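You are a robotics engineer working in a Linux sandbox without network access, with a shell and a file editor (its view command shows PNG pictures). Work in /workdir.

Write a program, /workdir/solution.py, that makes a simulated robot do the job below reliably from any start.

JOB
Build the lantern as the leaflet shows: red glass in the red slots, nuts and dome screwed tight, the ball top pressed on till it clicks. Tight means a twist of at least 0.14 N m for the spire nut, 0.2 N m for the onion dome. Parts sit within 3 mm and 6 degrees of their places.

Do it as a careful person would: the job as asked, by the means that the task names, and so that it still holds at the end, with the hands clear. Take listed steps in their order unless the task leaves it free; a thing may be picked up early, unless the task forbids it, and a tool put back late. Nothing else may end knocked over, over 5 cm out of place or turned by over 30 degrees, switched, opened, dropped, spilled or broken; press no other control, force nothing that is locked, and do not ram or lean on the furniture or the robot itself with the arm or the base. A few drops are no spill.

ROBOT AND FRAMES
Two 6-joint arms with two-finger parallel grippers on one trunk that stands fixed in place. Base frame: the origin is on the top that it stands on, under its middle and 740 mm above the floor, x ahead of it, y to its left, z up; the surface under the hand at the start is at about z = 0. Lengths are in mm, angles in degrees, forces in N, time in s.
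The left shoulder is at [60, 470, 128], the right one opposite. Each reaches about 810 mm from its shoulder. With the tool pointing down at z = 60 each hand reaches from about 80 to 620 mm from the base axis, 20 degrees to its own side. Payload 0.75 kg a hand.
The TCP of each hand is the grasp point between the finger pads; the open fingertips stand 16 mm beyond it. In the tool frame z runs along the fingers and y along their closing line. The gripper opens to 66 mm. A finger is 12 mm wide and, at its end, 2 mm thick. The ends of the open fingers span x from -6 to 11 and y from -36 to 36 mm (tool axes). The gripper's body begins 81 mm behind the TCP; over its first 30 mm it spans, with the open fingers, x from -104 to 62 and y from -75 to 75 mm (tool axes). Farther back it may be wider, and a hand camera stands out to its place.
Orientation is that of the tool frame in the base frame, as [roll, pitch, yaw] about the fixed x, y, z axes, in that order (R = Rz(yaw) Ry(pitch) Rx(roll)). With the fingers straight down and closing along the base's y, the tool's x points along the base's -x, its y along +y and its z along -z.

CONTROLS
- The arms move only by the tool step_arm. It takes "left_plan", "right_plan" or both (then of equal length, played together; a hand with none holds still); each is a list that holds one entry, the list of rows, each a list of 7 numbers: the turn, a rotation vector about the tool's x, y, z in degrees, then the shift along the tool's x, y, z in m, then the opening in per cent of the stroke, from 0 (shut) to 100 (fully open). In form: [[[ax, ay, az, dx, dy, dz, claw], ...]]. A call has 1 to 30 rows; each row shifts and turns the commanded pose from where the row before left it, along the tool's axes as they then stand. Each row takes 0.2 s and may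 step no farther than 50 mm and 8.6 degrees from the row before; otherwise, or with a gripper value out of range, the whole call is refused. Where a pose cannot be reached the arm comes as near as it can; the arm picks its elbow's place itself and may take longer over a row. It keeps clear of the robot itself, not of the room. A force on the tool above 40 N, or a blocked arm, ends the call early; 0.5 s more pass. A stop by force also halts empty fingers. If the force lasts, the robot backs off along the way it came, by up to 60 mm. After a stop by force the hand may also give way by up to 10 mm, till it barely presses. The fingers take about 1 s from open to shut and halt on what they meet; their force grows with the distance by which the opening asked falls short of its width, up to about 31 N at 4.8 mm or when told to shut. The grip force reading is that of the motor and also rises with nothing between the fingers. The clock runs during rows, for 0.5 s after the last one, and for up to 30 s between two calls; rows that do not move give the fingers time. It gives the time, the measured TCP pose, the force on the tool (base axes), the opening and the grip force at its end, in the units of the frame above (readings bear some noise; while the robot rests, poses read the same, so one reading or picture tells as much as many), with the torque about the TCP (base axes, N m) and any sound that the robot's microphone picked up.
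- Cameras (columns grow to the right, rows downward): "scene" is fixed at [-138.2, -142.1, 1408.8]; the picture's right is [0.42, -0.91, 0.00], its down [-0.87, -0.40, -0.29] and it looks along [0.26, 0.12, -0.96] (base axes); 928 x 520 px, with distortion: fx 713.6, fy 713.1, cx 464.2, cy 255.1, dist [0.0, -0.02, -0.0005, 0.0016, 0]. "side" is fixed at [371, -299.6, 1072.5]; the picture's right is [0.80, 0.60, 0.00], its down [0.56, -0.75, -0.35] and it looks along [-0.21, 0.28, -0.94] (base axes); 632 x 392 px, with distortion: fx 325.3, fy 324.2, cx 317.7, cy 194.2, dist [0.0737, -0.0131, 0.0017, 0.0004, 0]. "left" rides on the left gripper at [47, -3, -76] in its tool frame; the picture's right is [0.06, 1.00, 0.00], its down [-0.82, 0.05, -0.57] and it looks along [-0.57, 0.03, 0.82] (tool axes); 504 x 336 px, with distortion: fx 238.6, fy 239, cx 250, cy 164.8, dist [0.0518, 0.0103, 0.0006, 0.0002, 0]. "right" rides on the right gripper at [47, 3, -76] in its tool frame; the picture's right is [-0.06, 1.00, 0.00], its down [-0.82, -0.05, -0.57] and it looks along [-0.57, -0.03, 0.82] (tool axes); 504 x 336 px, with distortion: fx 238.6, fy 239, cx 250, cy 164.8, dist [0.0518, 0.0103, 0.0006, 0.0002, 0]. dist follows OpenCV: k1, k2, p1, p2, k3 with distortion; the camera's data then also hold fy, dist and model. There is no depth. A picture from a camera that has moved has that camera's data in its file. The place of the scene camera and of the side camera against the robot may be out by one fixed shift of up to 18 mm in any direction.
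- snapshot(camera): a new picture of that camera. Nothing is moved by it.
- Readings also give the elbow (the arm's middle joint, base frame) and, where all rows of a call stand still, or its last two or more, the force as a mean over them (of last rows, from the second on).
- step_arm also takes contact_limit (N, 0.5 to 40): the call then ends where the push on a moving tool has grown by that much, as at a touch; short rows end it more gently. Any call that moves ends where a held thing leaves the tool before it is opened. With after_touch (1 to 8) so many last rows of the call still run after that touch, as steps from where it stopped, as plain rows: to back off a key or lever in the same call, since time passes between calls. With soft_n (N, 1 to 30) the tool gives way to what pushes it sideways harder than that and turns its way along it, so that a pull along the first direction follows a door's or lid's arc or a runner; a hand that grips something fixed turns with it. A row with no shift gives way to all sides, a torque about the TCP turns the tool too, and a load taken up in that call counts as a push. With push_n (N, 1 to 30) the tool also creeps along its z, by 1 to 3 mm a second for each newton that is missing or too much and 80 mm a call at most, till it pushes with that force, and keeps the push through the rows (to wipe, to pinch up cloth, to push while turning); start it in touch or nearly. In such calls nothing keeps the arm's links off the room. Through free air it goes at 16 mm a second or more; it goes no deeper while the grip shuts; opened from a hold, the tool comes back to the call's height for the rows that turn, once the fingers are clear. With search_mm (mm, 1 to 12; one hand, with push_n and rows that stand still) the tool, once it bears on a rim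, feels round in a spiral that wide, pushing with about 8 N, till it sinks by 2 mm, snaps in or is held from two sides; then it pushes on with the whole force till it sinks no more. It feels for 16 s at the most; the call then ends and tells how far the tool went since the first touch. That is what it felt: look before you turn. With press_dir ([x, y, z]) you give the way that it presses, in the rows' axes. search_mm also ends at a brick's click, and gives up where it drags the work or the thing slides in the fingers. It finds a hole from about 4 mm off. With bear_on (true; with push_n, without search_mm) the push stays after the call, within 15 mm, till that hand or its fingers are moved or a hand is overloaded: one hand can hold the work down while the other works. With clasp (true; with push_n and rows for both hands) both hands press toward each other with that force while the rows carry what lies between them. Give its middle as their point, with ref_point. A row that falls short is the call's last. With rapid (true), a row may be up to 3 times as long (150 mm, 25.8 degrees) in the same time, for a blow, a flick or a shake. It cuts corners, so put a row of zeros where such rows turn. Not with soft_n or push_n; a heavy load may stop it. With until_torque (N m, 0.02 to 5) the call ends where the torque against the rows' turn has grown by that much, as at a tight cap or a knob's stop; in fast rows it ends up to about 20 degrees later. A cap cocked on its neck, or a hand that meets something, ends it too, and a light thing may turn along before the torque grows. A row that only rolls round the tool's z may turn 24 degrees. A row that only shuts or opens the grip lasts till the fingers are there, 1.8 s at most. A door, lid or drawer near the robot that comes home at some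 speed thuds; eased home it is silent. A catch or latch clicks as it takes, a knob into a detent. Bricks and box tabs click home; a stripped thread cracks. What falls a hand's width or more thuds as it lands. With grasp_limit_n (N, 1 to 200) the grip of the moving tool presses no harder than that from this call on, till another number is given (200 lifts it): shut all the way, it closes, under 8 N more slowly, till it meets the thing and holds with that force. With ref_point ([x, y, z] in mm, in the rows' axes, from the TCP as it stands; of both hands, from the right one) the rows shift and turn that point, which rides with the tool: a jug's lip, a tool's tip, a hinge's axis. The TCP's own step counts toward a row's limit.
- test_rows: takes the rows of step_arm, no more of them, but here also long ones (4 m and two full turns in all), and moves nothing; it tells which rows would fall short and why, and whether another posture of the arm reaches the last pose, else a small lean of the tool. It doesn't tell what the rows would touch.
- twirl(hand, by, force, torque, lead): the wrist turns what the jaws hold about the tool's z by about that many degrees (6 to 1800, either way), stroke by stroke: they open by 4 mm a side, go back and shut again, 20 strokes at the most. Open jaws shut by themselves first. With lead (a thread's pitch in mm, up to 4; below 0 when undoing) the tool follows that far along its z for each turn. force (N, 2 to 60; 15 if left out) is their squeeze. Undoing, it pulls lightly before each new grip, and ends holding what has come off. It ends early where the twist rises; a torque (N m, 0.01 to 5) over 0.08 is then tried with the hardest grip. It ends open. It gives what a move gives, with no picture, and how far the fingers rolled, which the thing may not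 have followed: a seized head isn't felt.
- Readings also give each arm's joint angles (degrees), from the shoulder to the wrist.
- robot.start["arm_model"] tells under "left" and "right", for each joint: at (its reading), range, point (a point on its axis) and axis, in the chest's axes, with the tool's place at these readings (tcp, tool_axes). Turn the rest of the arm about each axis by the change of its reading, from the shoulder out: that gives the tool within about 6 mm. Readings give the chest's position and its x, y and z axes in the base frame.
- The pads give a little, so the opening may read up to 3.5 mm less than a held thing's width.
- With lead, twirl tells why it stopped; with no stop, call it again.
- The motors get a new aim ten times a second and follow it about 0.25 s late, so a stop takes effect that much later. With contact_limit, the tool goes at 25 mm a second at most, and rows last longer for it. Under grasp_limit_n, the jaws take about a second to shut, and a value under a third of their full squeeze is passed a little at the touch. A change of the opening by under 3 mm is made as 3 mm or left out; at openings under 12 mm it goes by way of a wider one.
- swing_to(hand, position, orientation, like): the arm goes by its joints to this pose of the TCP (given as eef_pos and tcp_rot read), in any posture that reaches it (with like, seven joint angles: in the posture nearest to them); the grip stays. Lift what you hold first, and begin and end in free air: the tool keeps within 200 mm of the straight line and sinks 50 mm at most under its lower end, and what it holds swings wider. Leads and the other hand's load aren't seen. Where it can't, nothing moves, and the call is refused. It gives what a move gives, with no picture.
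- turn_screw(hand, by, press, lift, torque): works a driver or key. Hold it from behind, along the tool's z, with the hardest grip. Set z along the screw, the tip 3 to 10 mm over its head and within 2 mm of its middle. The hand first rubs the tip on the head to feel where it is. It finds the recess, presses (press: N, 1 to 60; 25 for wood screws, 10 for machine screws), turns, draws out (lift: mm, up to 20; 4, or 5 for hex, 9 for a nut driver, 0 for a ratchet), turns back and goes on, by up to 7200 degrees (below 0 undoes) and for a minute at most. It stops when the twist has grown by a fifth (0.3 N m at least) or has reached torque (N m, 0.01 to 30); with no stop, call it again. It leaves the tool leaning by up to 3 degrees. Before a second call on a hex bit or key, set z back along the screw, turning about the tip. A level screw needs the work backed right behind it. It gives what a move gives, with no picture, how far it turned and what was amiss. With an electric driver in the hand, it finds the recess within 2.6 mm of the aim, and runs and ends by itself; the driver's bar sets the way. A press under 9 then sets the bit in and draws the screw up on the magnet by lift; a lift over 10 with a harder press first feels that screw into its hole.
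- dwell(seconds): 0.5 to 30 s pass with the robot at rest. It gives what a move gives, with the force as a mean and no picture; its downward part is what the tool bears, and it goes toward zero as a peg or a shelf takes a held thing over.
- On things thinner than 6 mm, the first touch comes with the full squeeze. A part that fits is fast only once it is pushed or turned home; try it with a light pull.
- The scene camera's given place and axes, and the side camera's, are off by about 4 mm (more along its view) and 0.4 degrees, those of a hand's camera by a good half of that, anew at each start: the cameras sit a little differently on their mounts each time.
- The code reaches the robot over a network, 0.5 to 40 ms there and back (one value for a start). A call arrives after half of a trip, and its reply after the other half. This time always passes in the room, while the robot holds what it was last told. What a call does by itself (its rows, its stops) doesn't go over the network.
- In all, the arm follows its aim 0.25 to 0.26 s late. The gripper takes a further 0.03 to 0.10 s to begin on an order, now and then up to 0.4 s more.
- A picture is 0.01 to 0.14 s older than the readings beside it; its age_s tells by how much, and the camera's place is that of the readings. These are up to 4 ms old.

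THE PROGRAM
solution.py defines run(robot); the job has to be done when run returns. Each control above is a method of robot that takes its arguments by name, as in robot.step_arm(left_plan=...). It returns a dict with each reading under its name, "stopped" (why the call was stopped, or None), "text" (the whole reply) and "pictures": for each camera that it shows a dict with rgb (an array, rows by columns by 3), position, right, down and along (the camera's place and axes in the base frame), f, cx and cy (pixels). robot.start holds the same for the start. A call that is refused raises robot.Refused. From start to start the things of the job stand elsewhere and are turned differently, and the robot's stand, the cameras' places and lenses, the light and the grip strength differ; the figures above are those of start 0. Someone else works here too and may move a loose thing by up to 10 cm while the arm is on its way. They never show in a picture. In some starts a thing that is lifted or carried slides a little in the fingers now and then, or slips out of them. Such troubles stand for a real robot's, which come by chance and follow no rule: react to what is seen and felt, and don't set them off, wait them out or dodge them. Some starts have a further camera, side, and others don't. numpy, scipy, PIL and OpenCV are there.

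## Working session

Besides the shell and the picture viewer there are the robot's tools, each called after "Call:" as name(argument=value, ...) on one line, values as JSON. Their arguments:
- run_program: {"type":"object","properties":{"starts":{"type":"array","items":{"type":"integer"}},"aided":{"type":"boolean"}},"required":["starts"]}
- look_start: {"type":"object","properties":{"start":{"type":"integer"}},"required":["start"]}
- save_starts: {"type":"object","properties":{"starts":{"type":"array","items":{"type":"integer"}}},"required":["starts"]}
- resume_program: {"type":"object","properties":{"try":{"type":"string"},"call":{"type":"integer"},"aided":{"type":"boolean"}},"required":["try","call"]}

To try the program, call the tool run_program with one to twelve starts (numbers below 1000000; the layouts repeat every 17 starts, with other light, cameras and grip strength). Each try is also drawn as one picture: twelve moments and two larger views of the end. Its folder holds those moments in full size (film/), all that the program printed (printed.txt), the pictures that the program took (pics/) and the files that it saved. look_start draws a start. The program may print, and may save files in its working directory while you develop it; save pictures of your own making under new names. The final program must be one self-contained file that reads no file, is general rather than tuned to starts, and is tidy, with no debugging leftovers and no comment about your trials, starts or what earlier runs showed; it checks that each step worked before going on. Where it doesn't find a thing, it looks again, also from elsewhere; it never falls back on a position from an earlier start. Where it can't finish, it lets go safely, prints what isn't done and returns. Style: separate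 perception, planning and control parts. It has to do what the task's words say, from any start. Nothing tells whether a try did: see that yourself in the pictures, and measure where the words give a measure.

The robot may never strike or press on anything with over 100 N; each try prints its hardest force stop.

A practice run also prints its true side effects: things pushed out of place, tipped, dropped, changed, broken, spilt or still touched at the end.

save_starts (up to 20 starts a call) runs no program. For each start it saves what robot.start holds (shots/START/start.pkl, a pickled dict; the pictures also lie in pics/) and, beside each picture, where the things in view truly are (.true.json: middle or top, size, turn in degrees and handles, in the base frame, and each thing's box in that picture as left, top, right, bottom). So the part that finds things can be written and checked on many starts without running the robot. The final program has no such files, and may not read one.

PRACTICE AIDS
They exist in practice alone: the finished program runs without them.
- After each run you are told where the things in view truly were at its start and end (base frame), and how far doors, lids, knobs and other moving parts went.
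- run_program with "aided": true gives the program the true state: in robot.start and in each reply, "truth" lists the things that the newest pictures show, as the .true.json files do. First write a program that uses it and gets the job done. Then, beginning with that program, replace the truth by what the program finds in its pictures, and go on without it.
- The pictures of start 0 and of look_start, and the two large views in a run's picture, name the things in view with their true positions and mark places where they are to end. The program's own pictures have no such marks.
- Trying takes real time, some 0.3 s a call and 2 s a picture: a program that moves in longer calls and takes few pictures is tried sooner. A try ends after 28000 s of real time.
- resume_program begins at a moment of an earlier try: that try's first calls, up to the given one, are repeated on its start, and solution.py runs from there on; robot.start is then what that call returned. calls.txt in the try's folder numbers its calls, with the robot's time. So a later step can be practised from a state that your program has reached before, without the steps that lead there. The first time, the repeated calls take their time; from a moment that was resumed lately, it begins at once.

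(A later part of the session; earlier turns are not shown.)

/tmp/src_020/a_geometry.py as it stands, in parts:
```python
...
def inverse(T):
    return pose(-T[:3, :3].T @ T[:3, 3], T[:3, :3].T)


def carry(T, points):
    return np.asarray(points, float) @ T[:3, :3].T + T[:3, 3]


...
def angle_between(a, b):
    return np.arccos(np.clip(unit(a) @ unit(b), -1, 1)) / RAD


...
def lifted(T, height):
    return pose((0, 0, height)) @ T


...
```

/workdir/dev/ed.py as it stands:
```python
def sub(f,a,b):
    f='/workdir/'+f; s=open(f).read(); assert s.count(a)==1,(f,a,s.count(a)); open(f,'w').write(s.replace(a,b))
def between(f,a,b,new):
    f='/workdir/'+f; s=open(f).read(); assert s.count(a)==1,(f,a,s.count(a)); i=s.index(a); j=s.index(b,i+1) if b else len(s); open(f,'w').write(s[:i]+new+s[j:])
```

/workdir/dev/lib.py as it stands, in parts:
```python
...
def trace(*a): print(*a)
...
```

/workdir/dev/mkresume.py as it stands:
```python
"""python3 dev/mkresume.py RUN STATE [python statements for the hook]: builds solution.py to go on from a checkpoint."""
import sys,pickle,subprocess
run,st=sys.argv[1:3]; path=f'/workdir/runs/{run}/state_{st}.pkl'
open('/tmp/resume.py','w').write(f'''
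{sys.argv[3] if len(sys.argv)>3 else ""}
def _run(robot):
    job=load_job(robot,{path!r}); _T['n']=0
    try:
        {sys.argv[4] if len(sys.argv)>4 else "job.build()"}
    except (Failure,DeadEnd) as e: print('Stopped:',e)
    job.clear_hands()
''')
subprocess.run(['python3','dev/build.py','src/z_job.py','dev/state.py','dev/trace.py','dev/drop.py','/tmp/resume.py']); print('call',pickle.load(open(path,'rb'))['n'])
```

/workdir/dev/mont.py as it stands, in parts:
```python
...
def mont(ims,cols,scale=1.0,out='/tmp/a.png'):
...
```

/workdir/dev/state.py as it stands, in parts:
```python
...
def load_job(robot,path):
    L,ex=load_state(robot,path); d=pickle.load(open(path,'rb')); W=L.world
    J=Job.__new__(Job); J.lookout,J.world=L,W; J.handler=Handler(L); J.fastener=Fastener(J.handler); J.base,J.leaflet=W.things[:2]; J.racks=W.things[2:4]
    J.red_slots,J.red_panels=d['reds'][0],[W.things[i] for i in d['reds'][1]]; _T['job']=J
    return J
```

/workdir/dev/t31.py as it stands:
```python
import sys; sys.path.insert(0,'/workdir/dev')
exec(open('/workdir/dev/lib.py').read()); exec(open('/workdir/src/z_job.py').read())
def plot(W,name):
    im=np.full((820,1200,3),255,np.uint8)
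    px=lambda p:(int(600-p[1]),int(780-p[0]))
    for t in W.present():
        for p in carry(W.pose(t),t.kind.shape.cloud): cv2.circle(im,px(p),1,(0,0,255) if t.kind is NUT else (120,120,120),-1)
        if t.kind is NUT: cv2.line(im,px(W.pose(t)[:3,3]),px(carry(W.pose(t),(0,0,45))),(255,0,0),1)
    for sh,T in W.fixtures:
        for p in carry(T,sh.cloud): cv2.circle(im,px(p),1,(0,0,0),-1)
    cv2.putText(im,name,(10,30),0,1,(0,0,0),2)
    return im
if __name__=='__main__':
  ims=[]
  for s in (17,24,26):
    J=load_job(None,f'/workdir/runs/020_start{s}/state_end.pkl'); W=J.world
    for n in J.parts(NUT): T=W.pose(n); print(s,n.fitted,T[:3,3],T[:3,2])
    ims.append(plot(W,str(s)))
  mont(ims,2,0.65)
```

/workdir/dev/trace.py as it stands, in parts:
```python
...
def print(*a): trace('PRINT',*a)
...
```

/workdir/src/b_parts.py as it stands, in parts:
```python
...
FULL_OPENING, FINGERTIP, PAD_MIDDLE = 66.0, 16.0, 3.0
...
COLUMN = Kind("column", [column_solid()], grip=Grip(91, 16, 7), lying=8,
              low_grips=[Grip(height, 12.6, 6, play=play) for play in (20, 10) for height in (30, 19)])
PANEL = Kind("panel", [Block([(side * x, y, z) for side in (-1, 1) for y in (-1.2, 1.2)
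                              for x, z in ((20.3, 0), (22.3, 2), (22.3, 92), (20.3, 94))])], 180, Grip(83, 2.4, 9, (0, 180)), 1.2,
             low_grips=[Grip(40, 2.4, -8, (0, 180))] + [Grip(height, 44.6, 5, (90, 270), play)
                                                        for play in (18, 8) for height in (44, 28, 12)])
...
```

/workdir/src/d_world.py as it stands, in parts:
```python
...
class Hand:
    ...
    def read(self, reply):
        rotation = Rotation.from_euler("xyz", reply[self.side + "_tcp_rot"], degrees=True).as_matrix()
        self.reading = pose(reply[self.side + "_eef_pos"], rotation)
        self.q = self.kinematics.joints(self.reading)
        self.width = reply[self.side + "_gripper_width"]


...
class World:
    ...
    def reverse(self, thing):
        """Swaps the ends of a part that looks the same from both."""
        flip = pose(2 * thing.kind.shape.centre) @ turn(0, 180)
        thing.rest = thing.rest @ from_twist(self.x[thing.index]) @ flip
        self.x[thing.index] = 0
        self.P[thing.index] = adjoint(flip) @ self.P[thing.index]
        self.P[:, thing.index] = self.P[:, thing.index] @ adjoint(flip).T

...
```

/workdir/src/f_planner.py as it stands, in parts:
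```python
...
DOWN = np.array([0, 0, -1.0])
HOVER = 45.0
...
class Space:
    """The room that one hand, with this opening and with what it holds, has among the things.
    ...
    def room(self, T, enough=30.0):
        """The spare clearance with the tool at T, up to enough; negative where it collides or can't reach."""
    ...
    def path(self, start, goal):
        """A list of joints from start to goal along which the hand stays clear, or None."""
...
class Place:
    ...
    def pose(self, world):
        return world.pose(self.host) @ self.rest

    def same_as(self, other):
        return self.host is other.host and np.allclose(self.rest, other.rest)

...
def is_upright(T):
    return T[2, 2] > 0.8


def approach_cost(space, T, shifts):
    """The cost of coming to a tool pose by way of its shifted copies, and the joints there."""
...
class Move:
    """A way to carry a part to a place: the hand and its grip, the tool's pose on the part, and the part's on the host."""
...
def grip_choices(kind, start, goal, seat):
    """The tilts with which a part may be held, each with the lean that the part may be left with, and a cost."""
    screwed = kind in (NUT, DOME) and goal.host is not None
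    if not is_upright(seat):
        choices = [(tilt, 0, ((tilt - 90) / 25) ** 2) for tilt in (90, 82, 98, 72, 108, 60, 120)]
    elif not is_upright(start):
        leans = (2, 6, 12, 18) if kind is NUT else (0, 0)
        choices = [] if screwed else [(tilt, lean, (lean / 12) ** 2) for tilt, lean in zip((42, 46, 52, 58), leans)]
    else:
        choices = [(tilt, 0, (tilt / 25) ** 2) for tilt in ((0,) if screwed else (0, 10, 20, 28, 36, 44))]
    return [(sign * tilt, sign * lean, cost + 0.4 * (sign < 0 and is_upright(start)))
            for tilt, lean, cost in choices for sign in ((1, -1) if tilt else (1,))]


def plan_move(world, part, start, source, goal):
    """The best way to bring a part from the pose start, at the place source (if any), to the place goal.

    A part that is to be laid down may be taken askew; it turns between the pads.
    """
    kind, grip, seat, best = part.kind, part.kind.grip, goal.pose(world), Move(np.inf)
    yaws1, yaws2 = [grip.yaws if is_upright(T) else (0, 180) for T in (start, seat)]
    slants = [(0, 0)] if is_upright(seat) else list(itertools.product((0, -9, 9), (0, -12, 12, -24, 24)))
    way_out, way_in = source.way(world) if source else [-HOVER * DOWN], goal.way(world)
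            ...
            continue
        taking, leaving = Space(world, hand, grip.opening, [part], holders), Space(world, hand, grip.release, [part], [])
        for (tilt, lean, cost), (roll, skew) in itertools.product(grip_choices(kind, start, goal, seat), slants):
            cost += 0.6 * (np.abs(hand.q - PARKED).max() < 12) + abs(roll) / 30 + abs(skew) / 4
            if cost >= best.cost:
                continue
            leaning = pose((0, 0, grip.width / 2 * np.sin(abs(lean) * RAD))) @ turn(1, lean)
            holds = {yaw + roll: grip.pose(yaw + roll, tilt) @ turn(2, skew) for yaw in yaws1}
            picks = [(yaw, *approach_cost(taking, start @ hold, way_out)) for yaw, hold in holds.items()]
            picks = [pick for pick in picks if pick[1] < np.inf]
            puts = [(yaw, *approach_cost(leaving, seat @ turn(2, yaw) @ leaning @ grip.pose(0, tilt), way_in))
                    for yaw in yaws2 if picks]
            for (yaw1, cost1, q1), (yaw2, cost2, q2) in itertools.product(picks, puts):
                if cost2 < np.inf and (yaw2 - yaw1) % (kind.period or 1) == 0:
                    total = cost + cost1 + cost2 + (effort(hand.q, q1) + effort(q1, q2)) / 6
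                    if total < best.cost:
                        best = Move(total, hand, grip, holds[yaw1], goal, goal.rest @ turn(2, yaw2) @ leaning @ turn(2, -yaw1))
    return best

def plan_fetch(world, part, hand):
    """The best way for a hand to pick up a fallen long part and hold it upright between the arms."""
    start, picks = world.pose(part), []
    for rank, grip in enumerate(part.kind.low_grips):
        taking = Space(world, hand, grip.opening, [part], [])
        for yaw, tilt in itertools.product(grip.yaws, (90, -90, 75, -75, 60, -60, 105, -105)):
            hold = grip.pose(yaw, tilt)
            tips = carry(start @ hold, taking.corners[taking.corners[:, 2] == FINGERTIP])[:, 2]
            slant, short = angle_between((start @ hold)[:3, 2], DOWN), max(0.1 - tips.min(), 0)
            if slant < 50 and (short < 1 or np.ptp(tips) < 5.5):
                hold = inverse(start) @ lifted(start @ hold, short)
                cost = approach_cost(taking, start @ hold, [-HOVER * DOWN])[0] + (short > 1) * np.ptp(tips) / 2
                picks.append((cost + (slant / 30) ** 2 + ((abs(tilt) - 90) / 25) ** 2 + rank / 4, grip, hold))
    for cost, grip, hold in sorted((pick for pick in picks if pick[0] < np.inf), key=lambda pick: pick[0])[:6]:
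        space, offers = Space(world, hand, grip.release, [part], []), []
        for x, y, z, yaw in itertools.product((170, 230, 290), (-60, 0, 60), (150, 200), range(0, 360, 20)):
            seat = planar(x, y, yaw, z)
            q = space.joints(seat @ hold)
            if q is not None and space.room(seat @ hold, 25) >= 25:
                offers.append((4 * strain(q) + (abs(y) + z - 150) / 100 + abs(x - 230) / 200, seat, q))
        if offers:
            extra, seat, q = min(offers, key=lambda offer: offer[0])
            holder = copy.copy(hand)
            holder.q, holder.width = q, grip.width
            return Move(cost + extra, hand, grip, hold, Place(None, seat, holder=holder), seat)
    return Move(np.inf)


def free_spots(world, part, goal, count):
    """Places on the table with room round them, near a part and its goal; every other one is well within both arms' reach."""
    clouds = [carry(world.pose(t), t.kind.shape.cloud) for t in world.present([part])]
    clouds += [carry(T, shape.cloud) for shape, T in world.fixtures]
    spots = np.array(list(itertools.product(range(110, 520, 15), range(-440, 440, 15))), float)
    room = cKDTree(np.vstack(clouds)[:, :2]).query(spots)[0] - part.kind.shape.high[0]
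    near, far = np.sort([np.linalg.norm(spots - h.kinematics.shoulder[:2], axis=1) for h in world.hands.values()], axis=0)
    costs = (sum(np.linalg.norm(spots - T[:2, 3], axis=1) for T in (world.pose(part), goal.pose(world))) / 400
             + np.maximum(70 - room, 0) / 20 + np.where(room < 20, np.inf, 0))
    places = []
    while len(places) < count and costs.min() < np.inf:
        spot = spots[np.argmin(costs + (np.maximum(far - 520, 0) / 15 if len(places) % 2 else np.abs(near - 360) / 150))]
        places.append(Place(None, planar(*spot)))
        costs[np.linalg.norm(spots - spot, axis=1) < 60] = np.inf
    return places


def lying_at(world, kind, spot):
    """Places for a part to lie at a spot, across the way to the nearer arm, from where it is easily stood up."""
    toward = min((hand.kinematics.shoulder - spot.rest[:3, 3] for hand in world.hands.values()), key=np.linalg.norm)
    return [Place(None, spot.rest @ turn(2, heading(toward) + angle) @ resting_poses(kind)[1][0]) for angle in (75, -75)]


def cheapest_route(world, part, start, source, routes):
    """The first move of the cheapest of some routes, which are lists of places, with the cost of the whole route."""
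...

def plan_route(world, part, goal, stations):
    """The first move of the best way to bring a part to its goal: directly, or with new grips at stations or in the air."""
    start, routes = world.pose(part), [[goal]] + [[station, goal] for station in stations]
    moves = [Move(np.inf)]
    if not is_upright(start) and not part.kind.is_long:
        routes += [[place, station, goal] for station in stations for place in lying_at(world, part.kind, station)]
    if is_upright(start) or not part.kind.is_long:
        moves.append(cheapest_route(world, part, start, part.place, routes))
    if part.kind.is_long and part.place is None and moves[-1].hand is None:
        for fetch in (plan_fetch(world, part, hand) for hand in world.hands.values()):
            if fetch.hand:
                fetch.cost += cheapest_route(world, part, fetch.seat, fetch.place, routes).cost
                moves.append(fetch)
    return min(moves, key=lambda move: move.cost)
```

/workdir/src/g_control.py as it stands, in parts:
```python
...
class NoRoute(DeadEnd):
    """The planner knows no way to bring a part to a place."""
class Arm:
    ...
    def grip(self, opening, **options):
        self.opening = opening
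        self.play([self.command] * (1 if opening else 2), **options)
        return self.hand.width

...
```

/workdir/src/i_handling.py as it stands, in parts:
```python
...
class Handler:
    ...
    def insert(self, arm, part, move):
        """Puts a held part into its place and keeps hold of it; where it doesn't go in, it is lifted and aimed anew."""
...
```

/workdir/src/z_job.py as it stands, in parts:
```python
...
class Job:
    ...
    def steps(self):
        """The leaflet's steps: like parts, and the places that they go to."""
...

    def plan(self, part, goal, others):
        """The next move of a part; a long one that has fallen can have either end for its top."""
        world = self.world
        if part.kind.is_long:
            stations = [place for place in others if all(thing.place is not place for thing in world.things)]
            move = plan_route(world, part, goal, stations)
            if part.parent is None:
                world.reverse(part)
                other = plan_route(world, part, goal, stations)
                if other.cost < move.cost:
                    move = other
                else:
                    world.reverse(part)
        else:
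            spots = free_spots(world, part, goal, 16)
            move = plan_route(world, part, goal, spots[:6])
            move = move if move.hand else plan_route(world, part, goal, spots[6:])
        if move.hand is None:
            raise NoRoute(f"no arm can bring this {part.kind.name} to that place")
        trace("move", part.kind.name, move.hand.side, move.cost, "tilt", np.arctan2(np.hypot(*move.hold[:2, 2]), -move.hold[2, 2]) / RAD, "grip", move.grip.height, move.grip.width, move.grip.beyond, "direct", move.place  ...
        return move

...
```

```bash
cd /workdir; grep -v "settle\|REPLY\|fit [0-9]* \(base\|roof\|panel rack\|column rack\)\|CHECKPOINT\|PRINT Trouble\| held \| sink " runs/022_start23/trace.txt | cut -c1-240 | head -150
```

```text
[0 0s] move column right 4.54 tilt 28.00 grip 91 16 7 direct True [290.7  -86.82  16.51]
[2 254s] fit 2 column match 0.54 n 80 cost 0.47 d [ 0.44 -0.42 -0.2   0.26 -0.06  0.01]
[5 256s] fit 5 column match 0.60 n 148 cost 0.62 d [-0.67  0.27  0.08  0.13  0.34  0.  ]
[12 262s] gripped column 15.10 26.90 [-0.6, -6.3, -1.4]
[13 264s] lifted 15.10 [195.87 165.1   56.26]
[17 269s] DROPPED column transit [196.04 167.31 108.4 ]
[17 269s] TROUBLE the column is not in the right hand [195.55 164.56 156.32] ['_insert2', 'check_width'] TRUE lantern column [195.0, 161.0, 60.0] yaw -96.0 tilt 0 z [12.0, 108.0]
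[27 285s] fit 25 column match 0.63 n 87 cost 0.81 d [ 0.09 -0.9  -1.22  0.27  0.37  0.02]
[27 285s] fit 27 column match 0.78 n 99 cost 2.04 d [-0.3   1.07  1.3  -0.12 -0.34 -0.02]
[27 285s] move column left 4.09 tilt 28.00 grip 91 16 7 direct True [290.72 -86.8   16.53]
[29 291s] fit 29 column match 0.71 n 92 cost 1.68 d [-0.76 -0.88  0.05  0.16  0.29  0.02]
[32 293s] fit 32 column match 0.66 n 153 cost 0.16 d [-0.13 -0.13 -0.21  0.03 -0.04  0.  ]
[35 296s] gripped column 14.80 27.10 [-2.4, 3.4, 3.0]
[36 298s] lifted 14.80 [196.49 164.98  55.48]
[38 304s] watcher [138.66  -0.9  108.4 ] [-0.26  0.97  0.  ]
[40 306s] fit 40 column match 0.80 n 68 cost 0.92 d [-0.21  0.7   0.33 -0.04  0.42 -0.08]
[41 306s] fit 41 column match 0.82 n 149 cost 10.55 d [ 0.16 -1.35  1.27  0.11 -0.21  0.  ]
[52 317s] fit 52 column match 0.84 n 93 cost 0.42 d [ 0.05  0.13  0.36 -0.2   0.37 -0.  ]
[52 317s] placed column 0.84 [ 0.05  0.11  0.32 -0.19  0.36  0.  ]
[52 317s] DONE 3 column [290.58 -86.2   64.86] TRUE lantern column [287.0, -92.0, 64.0] yaw -105.0 tilt 0 z [16.0, 112.0]
[52 317s] move column left 4.40 tilt 28.00 grip 91 16 7 direct True [344.32 -55.03  16.45]
[55 324s] fit 55 column match 0.68 n 90 cost 1.00 d [-0.7  -0.3   0.01  0.21  0.45 -0.01]
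[58 326s] fit 58 column match 0.73 n 150 cost 0.65 d [-0.1   0.32  0.23  0.02  0.24  0.  ]
[61 329s] gripped column 14.80 27.30 [-1.8, 1.7, 4.8]
[62 331s] lifted 14.80 [201.81 216.49  55.14]
[66 335s] DROPPED column lift [201.29 216.66  73.89]
[66 335s] TROUBLE the column is not in the left hand [201.32 216.85 121.89] ['_insert2', 'check_width'] TRUE lantern column [201.0, 211.0, 60.0] yaw -95.0 tilt 0 z [12.0, 108.0]
[76 347s] fit 74 column match 0.63 n 92 cost 0.51 d [ 1.12 -0.15 -0.29 -0.09  0.11  0.  ]
[76 347s] fit 76 column match 0.65 n 105 cost 0.99 d [-1.03  0.02  0.27  0.24  0.29 -0.  ]
[76 347s] move column left 4.08 tilt 28.00 grip 91 16 7 direct True [344.33 -55.03  16.46]
[78 351s] fit 78 column match 0.69 n 90 cost 0.39 d [-0.31 -0.21 -0.12 -0.17  0.11  0.01]
[81 353s] fit 81 column match 0.72 n 152 cost 0.54 d [ 0.    0.45  0.33  0.06 -0.04 -0.01]
[86 358s] gripped column 14.80 26.90 [-5.6, 7.0, 0.8]
[87 359s] lifted 14.80 [203.06 218.31  54.53]
[89 366s] watcher [ -59.16 -129.86   98.19] [-0.51  0.86  0.  ]
[91 367s] fit 91 column match 0.72 n 48 cost 3.85 d [-0.1   0.39  2.05  0.67 -0.38 -0.19]
[92 367s] fit 92 column match 0.81 n 145 cost 3.82 d [-0.25 -0.22  0.08  0.4   0.48 -0.25]
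[105 380s] fit 105 column match 0.72 n 78 cost 0.37 d [-0.41  0.05 -0.41  0.16  0.23  0.  ]
[105 380s] placed column 0.72 [-0.34  0.05 -0.38  0.16  0.22  0.  ]
[105 380s] DONE 4 column [344.56 -55.38  64.11] TRUE lantern column [341.0, -61.0, 64.0] yaw -88.0 tilt 0 z [16.0, 112.0]
[105 380s] move column left 3.64 tilt 20.00 grip 91 16 7 direct True [236.57 -56.2   16.69]
[108 388s] fit 108 column match 0.67 n 100 cost 0.66 d [0.35 0.06 0.39 0.09 0.2  0.01]
[111 390s] fit 111 column match 0.73 n 156 cost 0.87 d [ 0.12  0.2   0.42 -0.13  0.01  0.01]
[114 393s] gripped column 15.10 26.90 [-0.3, 2.9, 6.7]
[115 394s] lifted 15.10 [207.67 266.2   54.96]
[119 399s] DROPPED column lift [205.56 264.08  76.68]
[119 399s] TROUBLE the column is not in the left hand [205.3  263.73 124.68] ['_insert2', 'check_width'] TRUE lantern column [207.0, 261.0, 60.0] yaw -96.0 tilt 0 z [12.0, 108.0]
[129 411s] fit 127 column match 0.68 n 85 cost 1.12 d [ 1.47 -0.14 -1.08 -0.39 -0.3   0.02]
[129 411s] fit 129 column match 0.71 n 108 cost 1.51 d [ 0.43 -0.38  0.92  0.19  0.41  0.01]
[129 411s] move column left 3.60 tilt 20.00 grip 91 16 7 direct True [236.59 -56.2   16.69]
[131 415s] fit 131 column match 0.70 n 104 cost 1.57 d [-0.44  0.7   0.28  0.38 -0.05 -0.01]
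[134 418s] fit 134 column match 0.75 n 143 cost 1.32 d [ 0.31 -0.41  0.53  0.06 -0.14 -0.01]
[138 422s] gripped column 15.10 27.30 [-0.8, 2.5, 5.4]
[139 423s] lifted 15.10 [207.73 266.82  56.29]
[142 427s] fit 142 column match 0.72 n 153 cost 12.06 d [-2.88 -1.95  0.53 -0.65  0.69  0.1 ]
[155 441s] fit 155 column match 0.71 n 96 cost 0.06 d [ 0.04 -0.05  0.04 -0.11  0.12 -0.  ]
[155 441s] placed column 0.71 [ 0.03 -0.05  0.03 -0.11  0.12 -0.  ]
[155 441s] DONE 5 column [236.6  -55.95  64.72] TRUE lantern column [233.0, -61.0, 64.0] yaw -74.0 tilt 0 z [16.0, 112.0]
[155 441s] move column left 3.27 tilt 10.00 grip 91 16 7 direct True [343.89   7.1   16.52]
[157 445s] fit 157 column match 0.60 n 110 cost 0.29 d [ 0.24 -0.34  0.1   0.19 -0.18 -0.  ]
[160 447s] fit 160 column match 0.71 n 140 cost 0.83 d [-0.1   0.29  0.4   0.08  0.09  0.01]
[163 450s] gripped column 15.10 27.20 [-2.6, 1.5, 5.1]
[164 452s] lifted 15.10 [212.26 314.8   55.3 ]
[168 457s] DROPPED column transit [323.89 113.28 173.05]
[168 457s] TROUBLE the column is not in the left hand [323.7  113.2  221.05] ['_insert2', 'check_width'] TRUE lantern column [355.0, 64.0, 8.0] yaw -145.0 tilt 90 z [-3.0, 19.0]
[176 469s] hunt column 1913.76 [358.56  69.02   9.86] [ 0.58 -0.81  0.05]
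[182 480s] fit 178 column match 0.29 n 72 cost 3.72 d [ 0.35  3.08 -0.44 -0.47  0.68 -0.05]
[182 480s] fit 180 column match 0.47 n 91 cost 3.44 d [ 0.34 -0.18 -0.49 -0.16 -3.35 -0.02]
[182 480s] fit 182 column match 0.47 n 88 cost 29.50 d [-2.55 -1.62  0.55  0.16 -0.2   0.08]
[182 480s] HUNTED column 1822.95 match 0.47 shares [0.56, 0.55, 0.63] [355.85  68.13   6.43] tilt 89.79 head -55.40 TRUE lantern column [355.0, 64.0, 8.0] yaw -145.0 tilt 90 z [-3.0, 19.0]
[182 480s] PRINT no arm can bring this column to that place
[182 480s] move column left 3.34 tilt 10.00 grip 91 16 7 direct True [344.57   6.5   16.51]
[184 486s] fit 184 column match 0.70 n 111 cost 0.45 d [-0.02 -0.51  0.15  0.26 -0.11 -0.  ]
[187 488s] fit 187 column match 0.69 n 139 cost 0.72 d [ 0.11  0.09  0.39  0.07 -0.03  0.01]
[190 491s] gripped column 14.80 26.30 [-1.1, 2.1, 9.2]
[191 492s] lifted 14.80 [220.09 363.52  55.99]
[195 497s] DROPPED column transit [243.46 337.47 113.56]
[195 497s] TROUBLE the column is not in the left hand [243.75 337.41 161.56] ['_insert2', 'check_width'] TRUE lantern column [225.0, 409.0, 60.0] yaw -97.0 tilt 0 z [12.0, 108.0]
[203 508s] hunt column 1122.81 [291.5 320.9  20.6] [0.96 0.1  0.27]
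[209 519s] fit 205 column match 0.42 n 70 cost 3.05 d [-1.43  0.93 -0.2  -1.48 -2.3  -0.01]
[209 519s] fit 207 column match 0.53 n 85 cost 2.78 d [-0.94 -0.42  0.53  0.19  0.42 -0.01]
[209 519s] fit 209 column match 0.49 n 62 cost 12.22 d [ 0.19 -0.98 -0.97 -0.04  0.1  -0.04]
[209 519s] HUNTED column 950.55 match 0.53 shares [0.58, 0.58, None] [294.6  319.73  15.1 ] tilt 80.34 head 3.36 TRUE lantern column [294.0, 315.0, 16.0] yaw -70.0 tilt 80 z [-3.0, 35.0]
[209 519s] move column left 4.41 tilt 90.00 grip 30 12.60 6 direct False [290.   0. 150.]
[211 527s] fit 211 column match 0.54 n 169 cost 3.07 d [-0.79 -0.14  0.5   0.13  0.85  0.01]
[214 529s] fit 214 column match 0.64 n 205 cost 0.48 d [ 0.22  0.18  0.21 -0.06  0.11 -0.02]
[218 533s] gripped column 11.60 27.20 [-0.6, 0.8, 6.1]
[219 534s] lifted 11.60 [247.59 317.8   40.87]
[222 542s] fit 222 column match 0.40 n 181 cost 3.81 d [ 1.33 -0.71  0.05 -0.28 -0.77 -0.01]
[222 542s] offered [292.13   1.96 148.68] [-0.02 -0.02  1.  ] [-39.93  52.34  63.07 -89.02  97.63 117.14]
[222 542s] move column right 3.82 tilt 20.00 grip 91 16 7 direct True [344.67   6.52  16.6 ]
[224 546s] fit 224 column match 0.79 n 94 cost 1.33 d [-0.32  0.33 -0.96  0.17  0.15  0.02]
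[227 548s] fit 227 column match 0.66 n 147 cost 0.67 d [ 0.59  0.15 -0.34  0.06  0.03  0.01]
[231 552s] gripped column 14.80 26.40 [9.4, 18.4, 5.1]
[234 561s] lifted 14.80 [292.2    2.28 145.61]
[237 563s] fit 237 column match 0.70 n 154 cost 7.23 d [-1.18  0.05 -0.2  -0.42  0.23 -0.05]
[248 575s] fit 248 column match 0.67 n 99 cost 1.26 d [ 0.48  0.24 -1.42 -0.08  0.31  0.02]
[248 575s] placed column 0.67 [ 0.43  0.18 -1.28 -0.07  0.3   0.  ]
[248 575s] DONE 6 column [344.81   7.21  63.31] TRUE lantern column [341.0, 1.0, 64.0] yaw 178.0 tilt 0 z [16.0, 112.0]
[248 575s] PRINT no arm can bring this column to that place
[248 575s] move column left 3.47 tilt 0.00 grip 91 16 7 direct True [236.44   5.72  16.79]
[251 582s] fit 251 column match 0.61 n 99 cost 0.56 d [ 0.09 -0.73 -0.05  0.17 -0.22 -0.  ]
[254 584s] fit 254 column match 0.65 n 132 cost 0.85 d [ 0.03  0.3   0.37  0.14 -0.05  0.01]
[257 587s] gripped column 14.80 27.10 [-1.5, -1.0, 9.2]
[258 588s] lifted 14.80 [225.61 415.98  55.85]
[262 592s] DROPPED column lift [225.36 413.1   77.67]
[262 592s] TROUBLE the column is not in the left hand [224.92 412.91 125.67] ['_insert2', 'check_width'] TRUE lantern column [225.0, 411.0, 60.0] yaw -115.0 tilt 0 z [12.0, 108.0]
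[272 605s] fit 270 column match 0.63 n 99 cost 1.30 d [ 0.92  1.01 -0.43  0.7   0.54  0.01]
[272 605s] fit 272 column match 0.78 n 104 cost 1.28 d [-0.09  0.77  0.67 -0.09 -0.3   0.01]
[272 605s] move column left 2.98 tilt 0.00 grip 91 16 7 direct True [236.48   5.7   16.79]
[274 608s] fit 274 column match 0.63 n 99 cost 1.55 d [ 0.24 -1.06 -0.35  0.02  0.02 -0.  ]
[277 611s] fit 277 column match 0.57 n 136 cost 0.37 d [-0.31 -0.28  0.21 -0.01  0.07  0.  ]
[280 614s] gripped column 15.10 26.50 [1.2, -0.1, 8.5]
[281 615s] lifted 15.10 [225.8  415.04  55.94]
[284 622s] fit 284 column match 0.66 n 136 cost 3.41 d [ 0.72  1.2   0.08  0.37 -0.42 -0.  ]
[297 635s] fit 297 column match 0.66 n 91 cost 3.14 d [ 0.41 -0.2  -2.48 -0.02  0.45  0.  ]
[297 635s] placed column 0.66 [ 0.38 -0.2  -2.3  -0.02  0.44  0.  ]
[297 635s] DONE 7 column [236.67   5.04  62.5 ] TRUE lantern column [233.0, 0.0, 64.0] yaw 102.0 tilt 0 z [16.0, 112.0]
[297 635s] PRINT no arm can bring this column to that place
[297 635s] PRINT Stopped: no column can be brought to its place
[298 639s] real 346.28 cpu 24.60 MB 227
```

```bash
cd /workdir; export OMP_NUM_THREADS=1 OPENBLAS_NUM_THREADS=1; cat dev/t38.py; python3 - <<'E'
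import sys; sys.path.insert(0,'dev')
from ed import *
F='src/f_planner.py'
sub(F,'''        choices = [] if screwed else [(tilt, lean, (lean / 12) ** 2) for tilt, lean in zip((42, 46, 52, 58), leans)]
''','''        choices = [] if screwed or kind is PANEL else [(tilt, lean, (lean / 12) ** 2 + 4 * kind.is_long)
                                                       for tilt, lean in zip((42, 46, 52, 58), leans)]
''')
sub(F,'''def plan_move(world, part, start, source, goal):''','''def tip_heights(T, opening):
    return carry(T, list(itertools.product((-2, 8), (-opening / 2 - 2, opening / 2 + 2), (FINGERTIP,))))[:, 2]


def off_the_table(start, hold, opening):
    """A hold on a part at the pose start, raised by as much as the open fingertips would be in the table."""
    return inverse(start) @ lifted(start @ hold, max(0.1 - tip_heights(start @ hold, opening).min(), 0))


def plan_move(world, part, start, source, goal):''')
sub(F,'''            picks = [(yaw, *approach_cost(taking, start @ hold, way_out)) for yaw, hold in holds.items()]
''','''            if kind is COLUMN:
                holds = {yaw: off_the_table(start, hold, grip.opening) for yaw, hold in holds.items()}
            picks = [(yaw, *approach_cost(taking, start @ hold, way_out)) for yaw, hold in holds.items()]
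''')
between(F,'            tips = carry(start @ hold, taking.corners','    for cost, grip, hold in sorted((pick','''            slant, tips = angle_between((start @ hold)[:3, 2], DOWN), tip_heights(start @ hold, grip.opening)
            uneven = np.ptp(tips) if tips.min() < -0.9 else 0
            if slant < 50 and uneven < 5.5:
                hold = off_the_table(start, hold, grip.opening)
                cost = approach_cost(taking, start @ hold, [-HOVER * DOWN])[0] + uneven / 2
                picks.append((cost + (slant / 30) ** 2 + ((abs(tilt) - 90) / 25) ** 2 + rank / 4, grip, hold))
''')
between(F,'    moves = [Move(np.inf)]\n','        for fetch in (plan_fetch','''    if not is_upright(start) and not part.kind.is_long:
        routes += [[place, station, goal] for station in stations for place in lying_at(world, part.kind, station)]
    moves = [cheapest_route(world, part, start, part.place, routes)]
    if part.kind.is_long and part.place is None:
''')
E
cat > dev/t47.py <<'E'
exec(open('/workdir/dev/t31.py').read().split("if __name__")[0])
for st in sys.argv[2:]:
    J=load_job(None,f'/workdir/runs/{sys.argv[1]}/state_{st}.pkl'); W=J.world
    for parts,places in J.steps():
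        for part in parts:
            if part.kind.is_long and part.parent is None and not part.lost:
                free=[p for p in places if not any(q.fitted and q.place.same_as(p) for q in parts)]
                t=time.time()
                try: J.plan(part,free[0],free[1:])
                except NoRoute as e: print(e)
                print(st,W.pose(part)[:3,3],W.pose(part)[:3,2],time.time()-t)
mont([plot(W,'')],1,1)
E
ls runs/022_start23/*.pkl; python3 dev/t47.py 022_start23 noroute182 end
```

```text
exec(open('/workdir/dev/t31.py').read().split("if __name__")[0])
J=load_job(None,sys.argv[1]); W=J.world
p=[t for t in W.things if t.kind.is_long and t.parent is None][0]; T=W.pose(p); print(p.kind.name,T)
for h in W.hands.values():
    for g in p.kind.low_grips:
        sp=Space(W,h,g.opening,[p],[]); o=[]
        for yaw in g.yaws:
            for tilt in (90,-90,75,-75,60,-60,105,-105):
                G=T@g.pose(yaw,tilt)
                if G[2,2]<-.64: o.append((yaw,tilt,round(float(sp.room(G)),1),round(float(sp.room(lifted(G,45))),1)))
        o=[a for a in o if a[2]>-np.inf]
        if o: print(h.side,g.height,g.width,g.beyond,g.opening,o)
    f=plan_fetch(W,p,h); print(h.side,f.cost)
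    if f.hand:
        for parts,places in J.steps():
            if p in parts: print([(plan_move(W,p,f.seat,f.place,g).cost,any(q.fitted and q.place.same_as(g) for q in parts)) for g in places])
runs/022_start23/log.pkl
runs/022_start23/state_done3.pkl
runs/022_start23/state_done4.pkl
runs/022_start23/state_done5.pkl
runs/022_start23/state_done6.pkl
runs/022_start23/state_done7.pkl
runs/022_start23/state_end.pkl
runs/022_start23/state_noroute182.pkl
runs/022_start23/state_noroute248.pkl
runs/022_start23/state_noroute297.pkl
runs/022_start23/state_trouble119.pkl
runs/022_start23/state_trouble168.pkl
runs/022_start23/state_trouble17.pkl
runs/022_start23/state_trouble195.pkl
runs/022_start23/state_trouble262.pkl
runs/022_start23/state_trouble66.pkl
runs/022_start23/views.pkl
no arm can bring this column to that place
noroute182 [328.59 107.63   8.  ] [ 0.57 -0.82  0.  ] 0.4356250762939453
no arm can bring this column to that place
end [328.59 107.63   8.  ] [ 0.57 -0.82  0.  ] 0.344937801361084
```

```bash
cd /workdir; export OMP_NUM_THREADS=1 OPENBLAS_NUM_THREADS=1; cat > dev/t48.py <<'E'
exec(open('/workdir/dev/t31.py').read().split("if __name__")[0])
J=load_job(None,sys.argv[1]); W=J.world
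p=[t for t in W.things if t.kind.is_long and t.parent is None][0]
for rev in (0,1):
  T=W.pose(p); print(T[:3,3],T[:3,2])
  for h in W.hands.values():
    sp=Space(W,h,p.kind.grip.opening,[p],[]); o=[]
    for yaw in (0,180):
        for tilt in (42,-42,50,-50,60,-60,75,-75,90,-90):
            G=T@off_the_table(T,p.kind.grip.pose(yaw,tilt),p.kind.grip.opening)
            if G[2,2]<-.5: o.append((yaw,tilt,round(float(sp.room(G)),1),round(float(sp.room(lifted(G,45))),1)))
    print(h.side,o)
  W.reverse(p)
E
python3 dev/t48.py /workdir/runs/022_start23/state_end.pkl
```

```text
[328.59 107.63   8.  ] [ 0.57 -0.82  0.  ]
left [(0, 42, -inf, -inf), (0, 50, -inf, -inf), (0, 60, -inf, -inf), (0, 75, -inf, -inf), (0, 90, -20.4, -11.7), (180, -42, -inf, -inf), (180, -50, -inf, -inf), (180, -60, -inf, -inf), (180, -75, -inf, -inf), (180, -90, -inf, -inf)]
right [(0, 42, -12.8, -2.6), (0, 50, -10.9, -4.2), (0, 60, -10.9, -4.2), (0, 75, -18.9, -9.9), (0, 90, -inf, -inf), (180, -42, -8.9, -2.6), (180, -50, -10.8, -4.2), (180, -60, -10.9, -6.1), (180, -75, -16.8, -12.4), (180, -90, -inf, -inf)]
[383.11  28.62   8.  ] [-0.57  0.82 -0.  ]
left [(0, 42, -inf, -inf), (0, 50, -inf, -inf), (0, 60, -inf, -inf), (0, 75, -inf, -inf), (0, 90, -inf, -inf), (180, -42, -inf, -inf), (180, -50, -inf, -inf), (180, -60, 6.5, 15.9), (180, -75, 6.5, 16.7), (180, -90, -6.2, 7.6)]
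right [(0, 42, -inf, -inf), (0, 50, -inf, -inf), (0, 60, -inf, -inf), (0, 75, -inf, -inf), (0, 90, -inf, -inf), (180, -42, -inf, -inf), (180, -50, -inf, -inf), (180, -60, -inf, -inf), (180, -75, -inf, -inf), (180, -90, -inf, -inf)]
```

View /tmp/a.png

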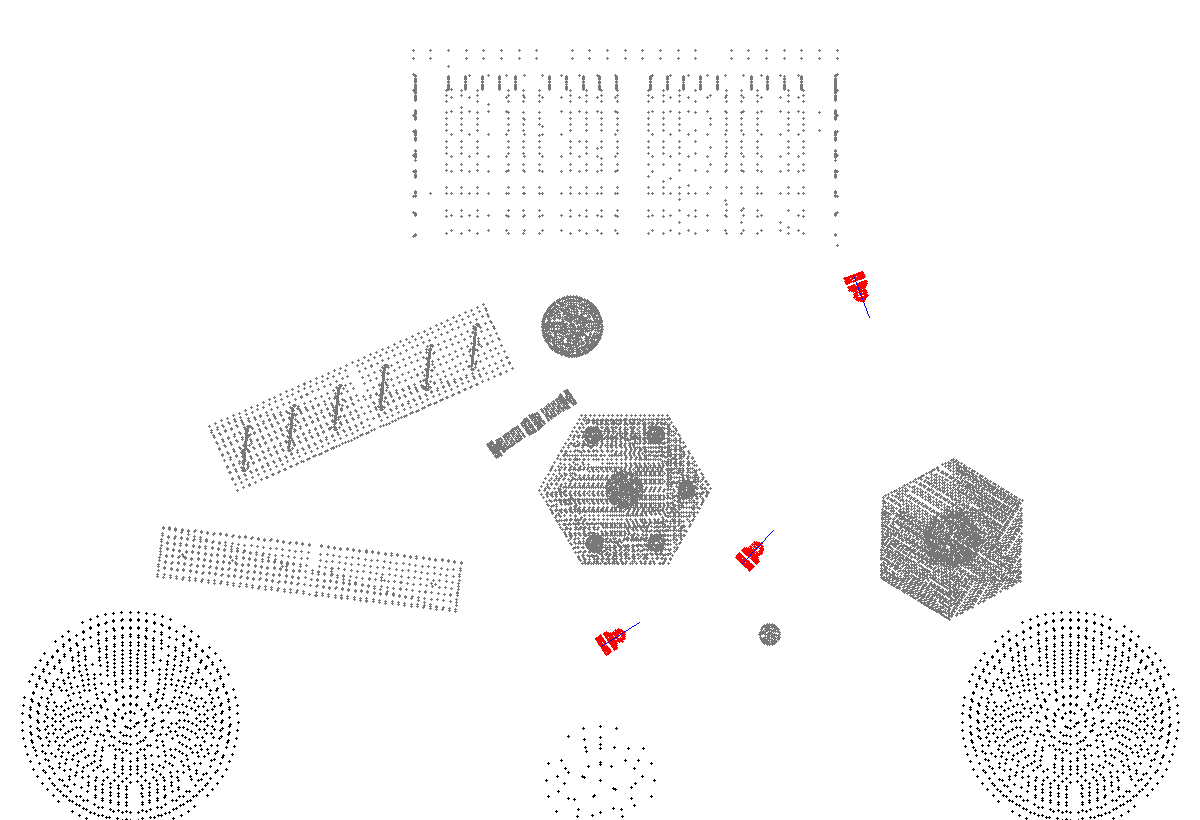

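```bash
cd /workdir; export OMP_NUM_THREADS=1 OPENBLAS_NUM_THREADS=1; python3 - <<'E'
import sys; sys.path.insert(0,'dev')
from ed import *
F='src/f_planner.py'
sub(F,'''def plan_fetch(world, part, hand):
    """The best way for a hand to pick up a fallen long part and hold it upright between the arms."""
    start, picks = world.pose(part), []
''','''def plan_fetch(world, part, start, hand):
    """The best way for a hand to pick up a fallen long part and hold it upright between the arms."""
    picks = []
''')
between(F,'def plan_route(',None,'''def plan_route(world, part, start, source, goal, stations):
    """The first move of the best way to bring a part to its goal: directly, or with new grips at stations or in the air."""
    routes = [[goal]] + [[station, goal] for station in stations]
    if not is_upright(start) and not part.kind.is_long:
        routes += [[place, station, goal] for station in stations for place in lying_at(world, part.kind, station)]
    moves = [cheapest_route(world, part, start, source, routes)]
    if part.kind.is_long and part.parent is None:
        for fetch in (plan_fetch(world, part, start, hand) for hand in world.hands.values()):
            if fetch.hand:
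                fetch.cost += cheapest_route(world, part, fetch.seat, fetch.place, routes).cost
                moves.append(fetch)
    return min(moves, key=lambda move: move.cost)


def plan_clearing(world, part, start, source, goal, stations):
    """A move that lays a fallen long part in the open, from where it can be brought to its goal."""
    for spot in free_spots(world, part, goal, 8)[1::2]:
        for place in lying_at(world, part.kind, spot):
            move = plan_move(world, part, start, source, place)
            if move.hand and plan_route(world, part, place.pose(world), place, goal, stations).hand:
                return move
    return Move(np.inf)


def plan_next(world, part, goal, others):
    """The next move of a part towards its goal, where other places of its kind may serve as stations; or None.

    A long part that has fallen can have either end for its top.
    """
    if part.kind.is_long:
        stations = [place for place in others if all(thing.place is not place for thing in world.things)]
        attempts = [(plan_route, stations)] + [(plan_clearing, stations)] * (part.parent is None)
    else:
        spots = free_spots(world, part, goal, 16)
        attempts = [(plan_route, spots[:6]), (plan_route, spots[6:])]
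    for planner, stations in attempts:
        move = planner(world, part, world.pose(part), part.place, goal, stations)
        if part.kind.is_long and part.parent is None:
            world.reverse(part)
            other = planner(world, part, world.pose(part), part.place, goal, stations)
            if other.cost < move.cost:
                return other
            world.reverse(part)
        if move.hand:
            return move
    return None
''')
sub(F,"query(spots)[0] - part.kind.shape.high[0]","query(spots)[0] - (30 if part.kind.is_long else part.kind.shape.high[0])")
Z='src/z_job.py'
between(Z,'    def plan(self, part, goal, others):','        trace("move"','''    def plan(self, part, goal, others):
        move = plan_next(self.world, part, goal, others)
        if move is None:
            raise NoRoute(f"no arm can bring this {part.kind.name} to that place")
''')
E
python3 dev/t47.py 022_start23 noroute182 end; python3 dev/mkresume.py 022_start23 done7 "_DROP['kinds']=(PANEL,); _DROP['transit']=0.4" "[job.fit_all(*s) for s in job.steps()[2:5]]"; tail -3 runs/022_start23/calls.txt
```

```text
move column left 1.6357882790867695 tilt 72.0 grip 91 16 7 direct False [65.46 37.11  8.  ]
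noroute182 [383.11  28.62   8.  ] [-0.57  0.82 -0.  ] 7.599768877029419
move column left 3.1371190305105903 tilt 72.0 grip 91 16 7 direct False [65.46 37.11  8.  ]
end [383.11  28.62   8.  ] [-0.57  0.82 -0.  ] 7.0367889404296875
call 297
440 634.7 s step_arm
441 634.8 s snapshot
442 639.2 s step_arm
```

Call:
resume_program(try="022_start23", call=441, aided=true)

```text
start 23: the program ran to its end; ended at 1191 s after 350 calls; force stops 0; side effects: none; picture: runs/023_start23/film.png
truly, at the start (base frame, mm): lantern base middle [287.0, -30.0, 63.0], turned -90.0 degrees; candle socket middle [472.0, -152.0, 14.0], turned -131.0 degrees; short candle middle [433.0, -59.0, 29.0], turned -93.0 degrees; lantern column middle [225.0, 409.0, 60.0], turned -97.0 degrees; pierced brass panel middle [331.0, 350.0, 59.0], turned -7.0 degrees; lantern column middle [219.0, 360.0, 60.0], turned -97.0 degrees; red glass panel middle [391.0, 212.0, 59.0], turned -7.0 degrees; lantern column middle [213.0, 310.0, 60.0], turned -97.0 degrees; pierced brass panel middle [351.0, 304.0, 59.0], turned -7.0 degrees; lantern column middle [207.0, 260.0, 60.0], turned -97.0 degrees; red glass panel middle [411.0, 167.0, 59.0], turned -7.0 degrees; lantern column middle [201.0, 211.0, 60.0], turned -97.0 degrees; pierced brass panel middle [371.0, 258.0, 59.0], turned -7.0 degrees; lantern column middle [194.0, 161.0, 60.0], turned -97.0 degrees; red glass panel middle [431.0, 121.0, 59.0], turned -7.0 degrees; lantern roof middle [234.0, -356.0, 14.0], turned 118.0 degrees
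truly, at the end (base frame, mm): lantern base middle [287.0, -29.0, 63.0], turned -91.0 degrees; candle socket middle [287.0, -29.0, 30.0], turned -116.0 degrees; short candle middle [287.0, -28.0, 57.0], turned -77.0 degrees; lantern column middle [233.0, 2.0, 64.0], turned 101.0 degrees; pierced brass panel middle [356.0, 303.0, 59.0], turned -13.0 degrees; lantern column middle [341.0, 2.0, 64.0], turned 177.0 degrees; red glass panel middle [162.0, 76.0, 1.0], turned 32.0 degrees; lantern column middle [287.0, 33.0, 64.0], turned 137.0 degrees; pierced brass panel middle [370.0, 255.0, 59.0], turned -13.0 degrees; lantern column middle [233.0, -59.0, 64.0], turned -82.0 degrees; red glass panel middle [238.0, -73.0, 63.0], turned -22.0 degrees; lantern column middle [340.0, -61.0, 64.0], turned -89.0 degrees; pierced brass panel middle [386.0, 207.0, 59.0], turned -13.0 degrees; lantern column middle [286.0, -91.0, 64.0], turned -106.0 degrees; red glass panel middle [251.0, -81.0, 63.0], turned -22.0 degrees; lantern roof middle [234.0, -356.0, 14.0], turned 118.0 degrees
troubles 15 | [348 1184s] REPLY step_arm heard: thud, thud | [350 1191s] real 463.46 cpu 88.71 MB 306
```

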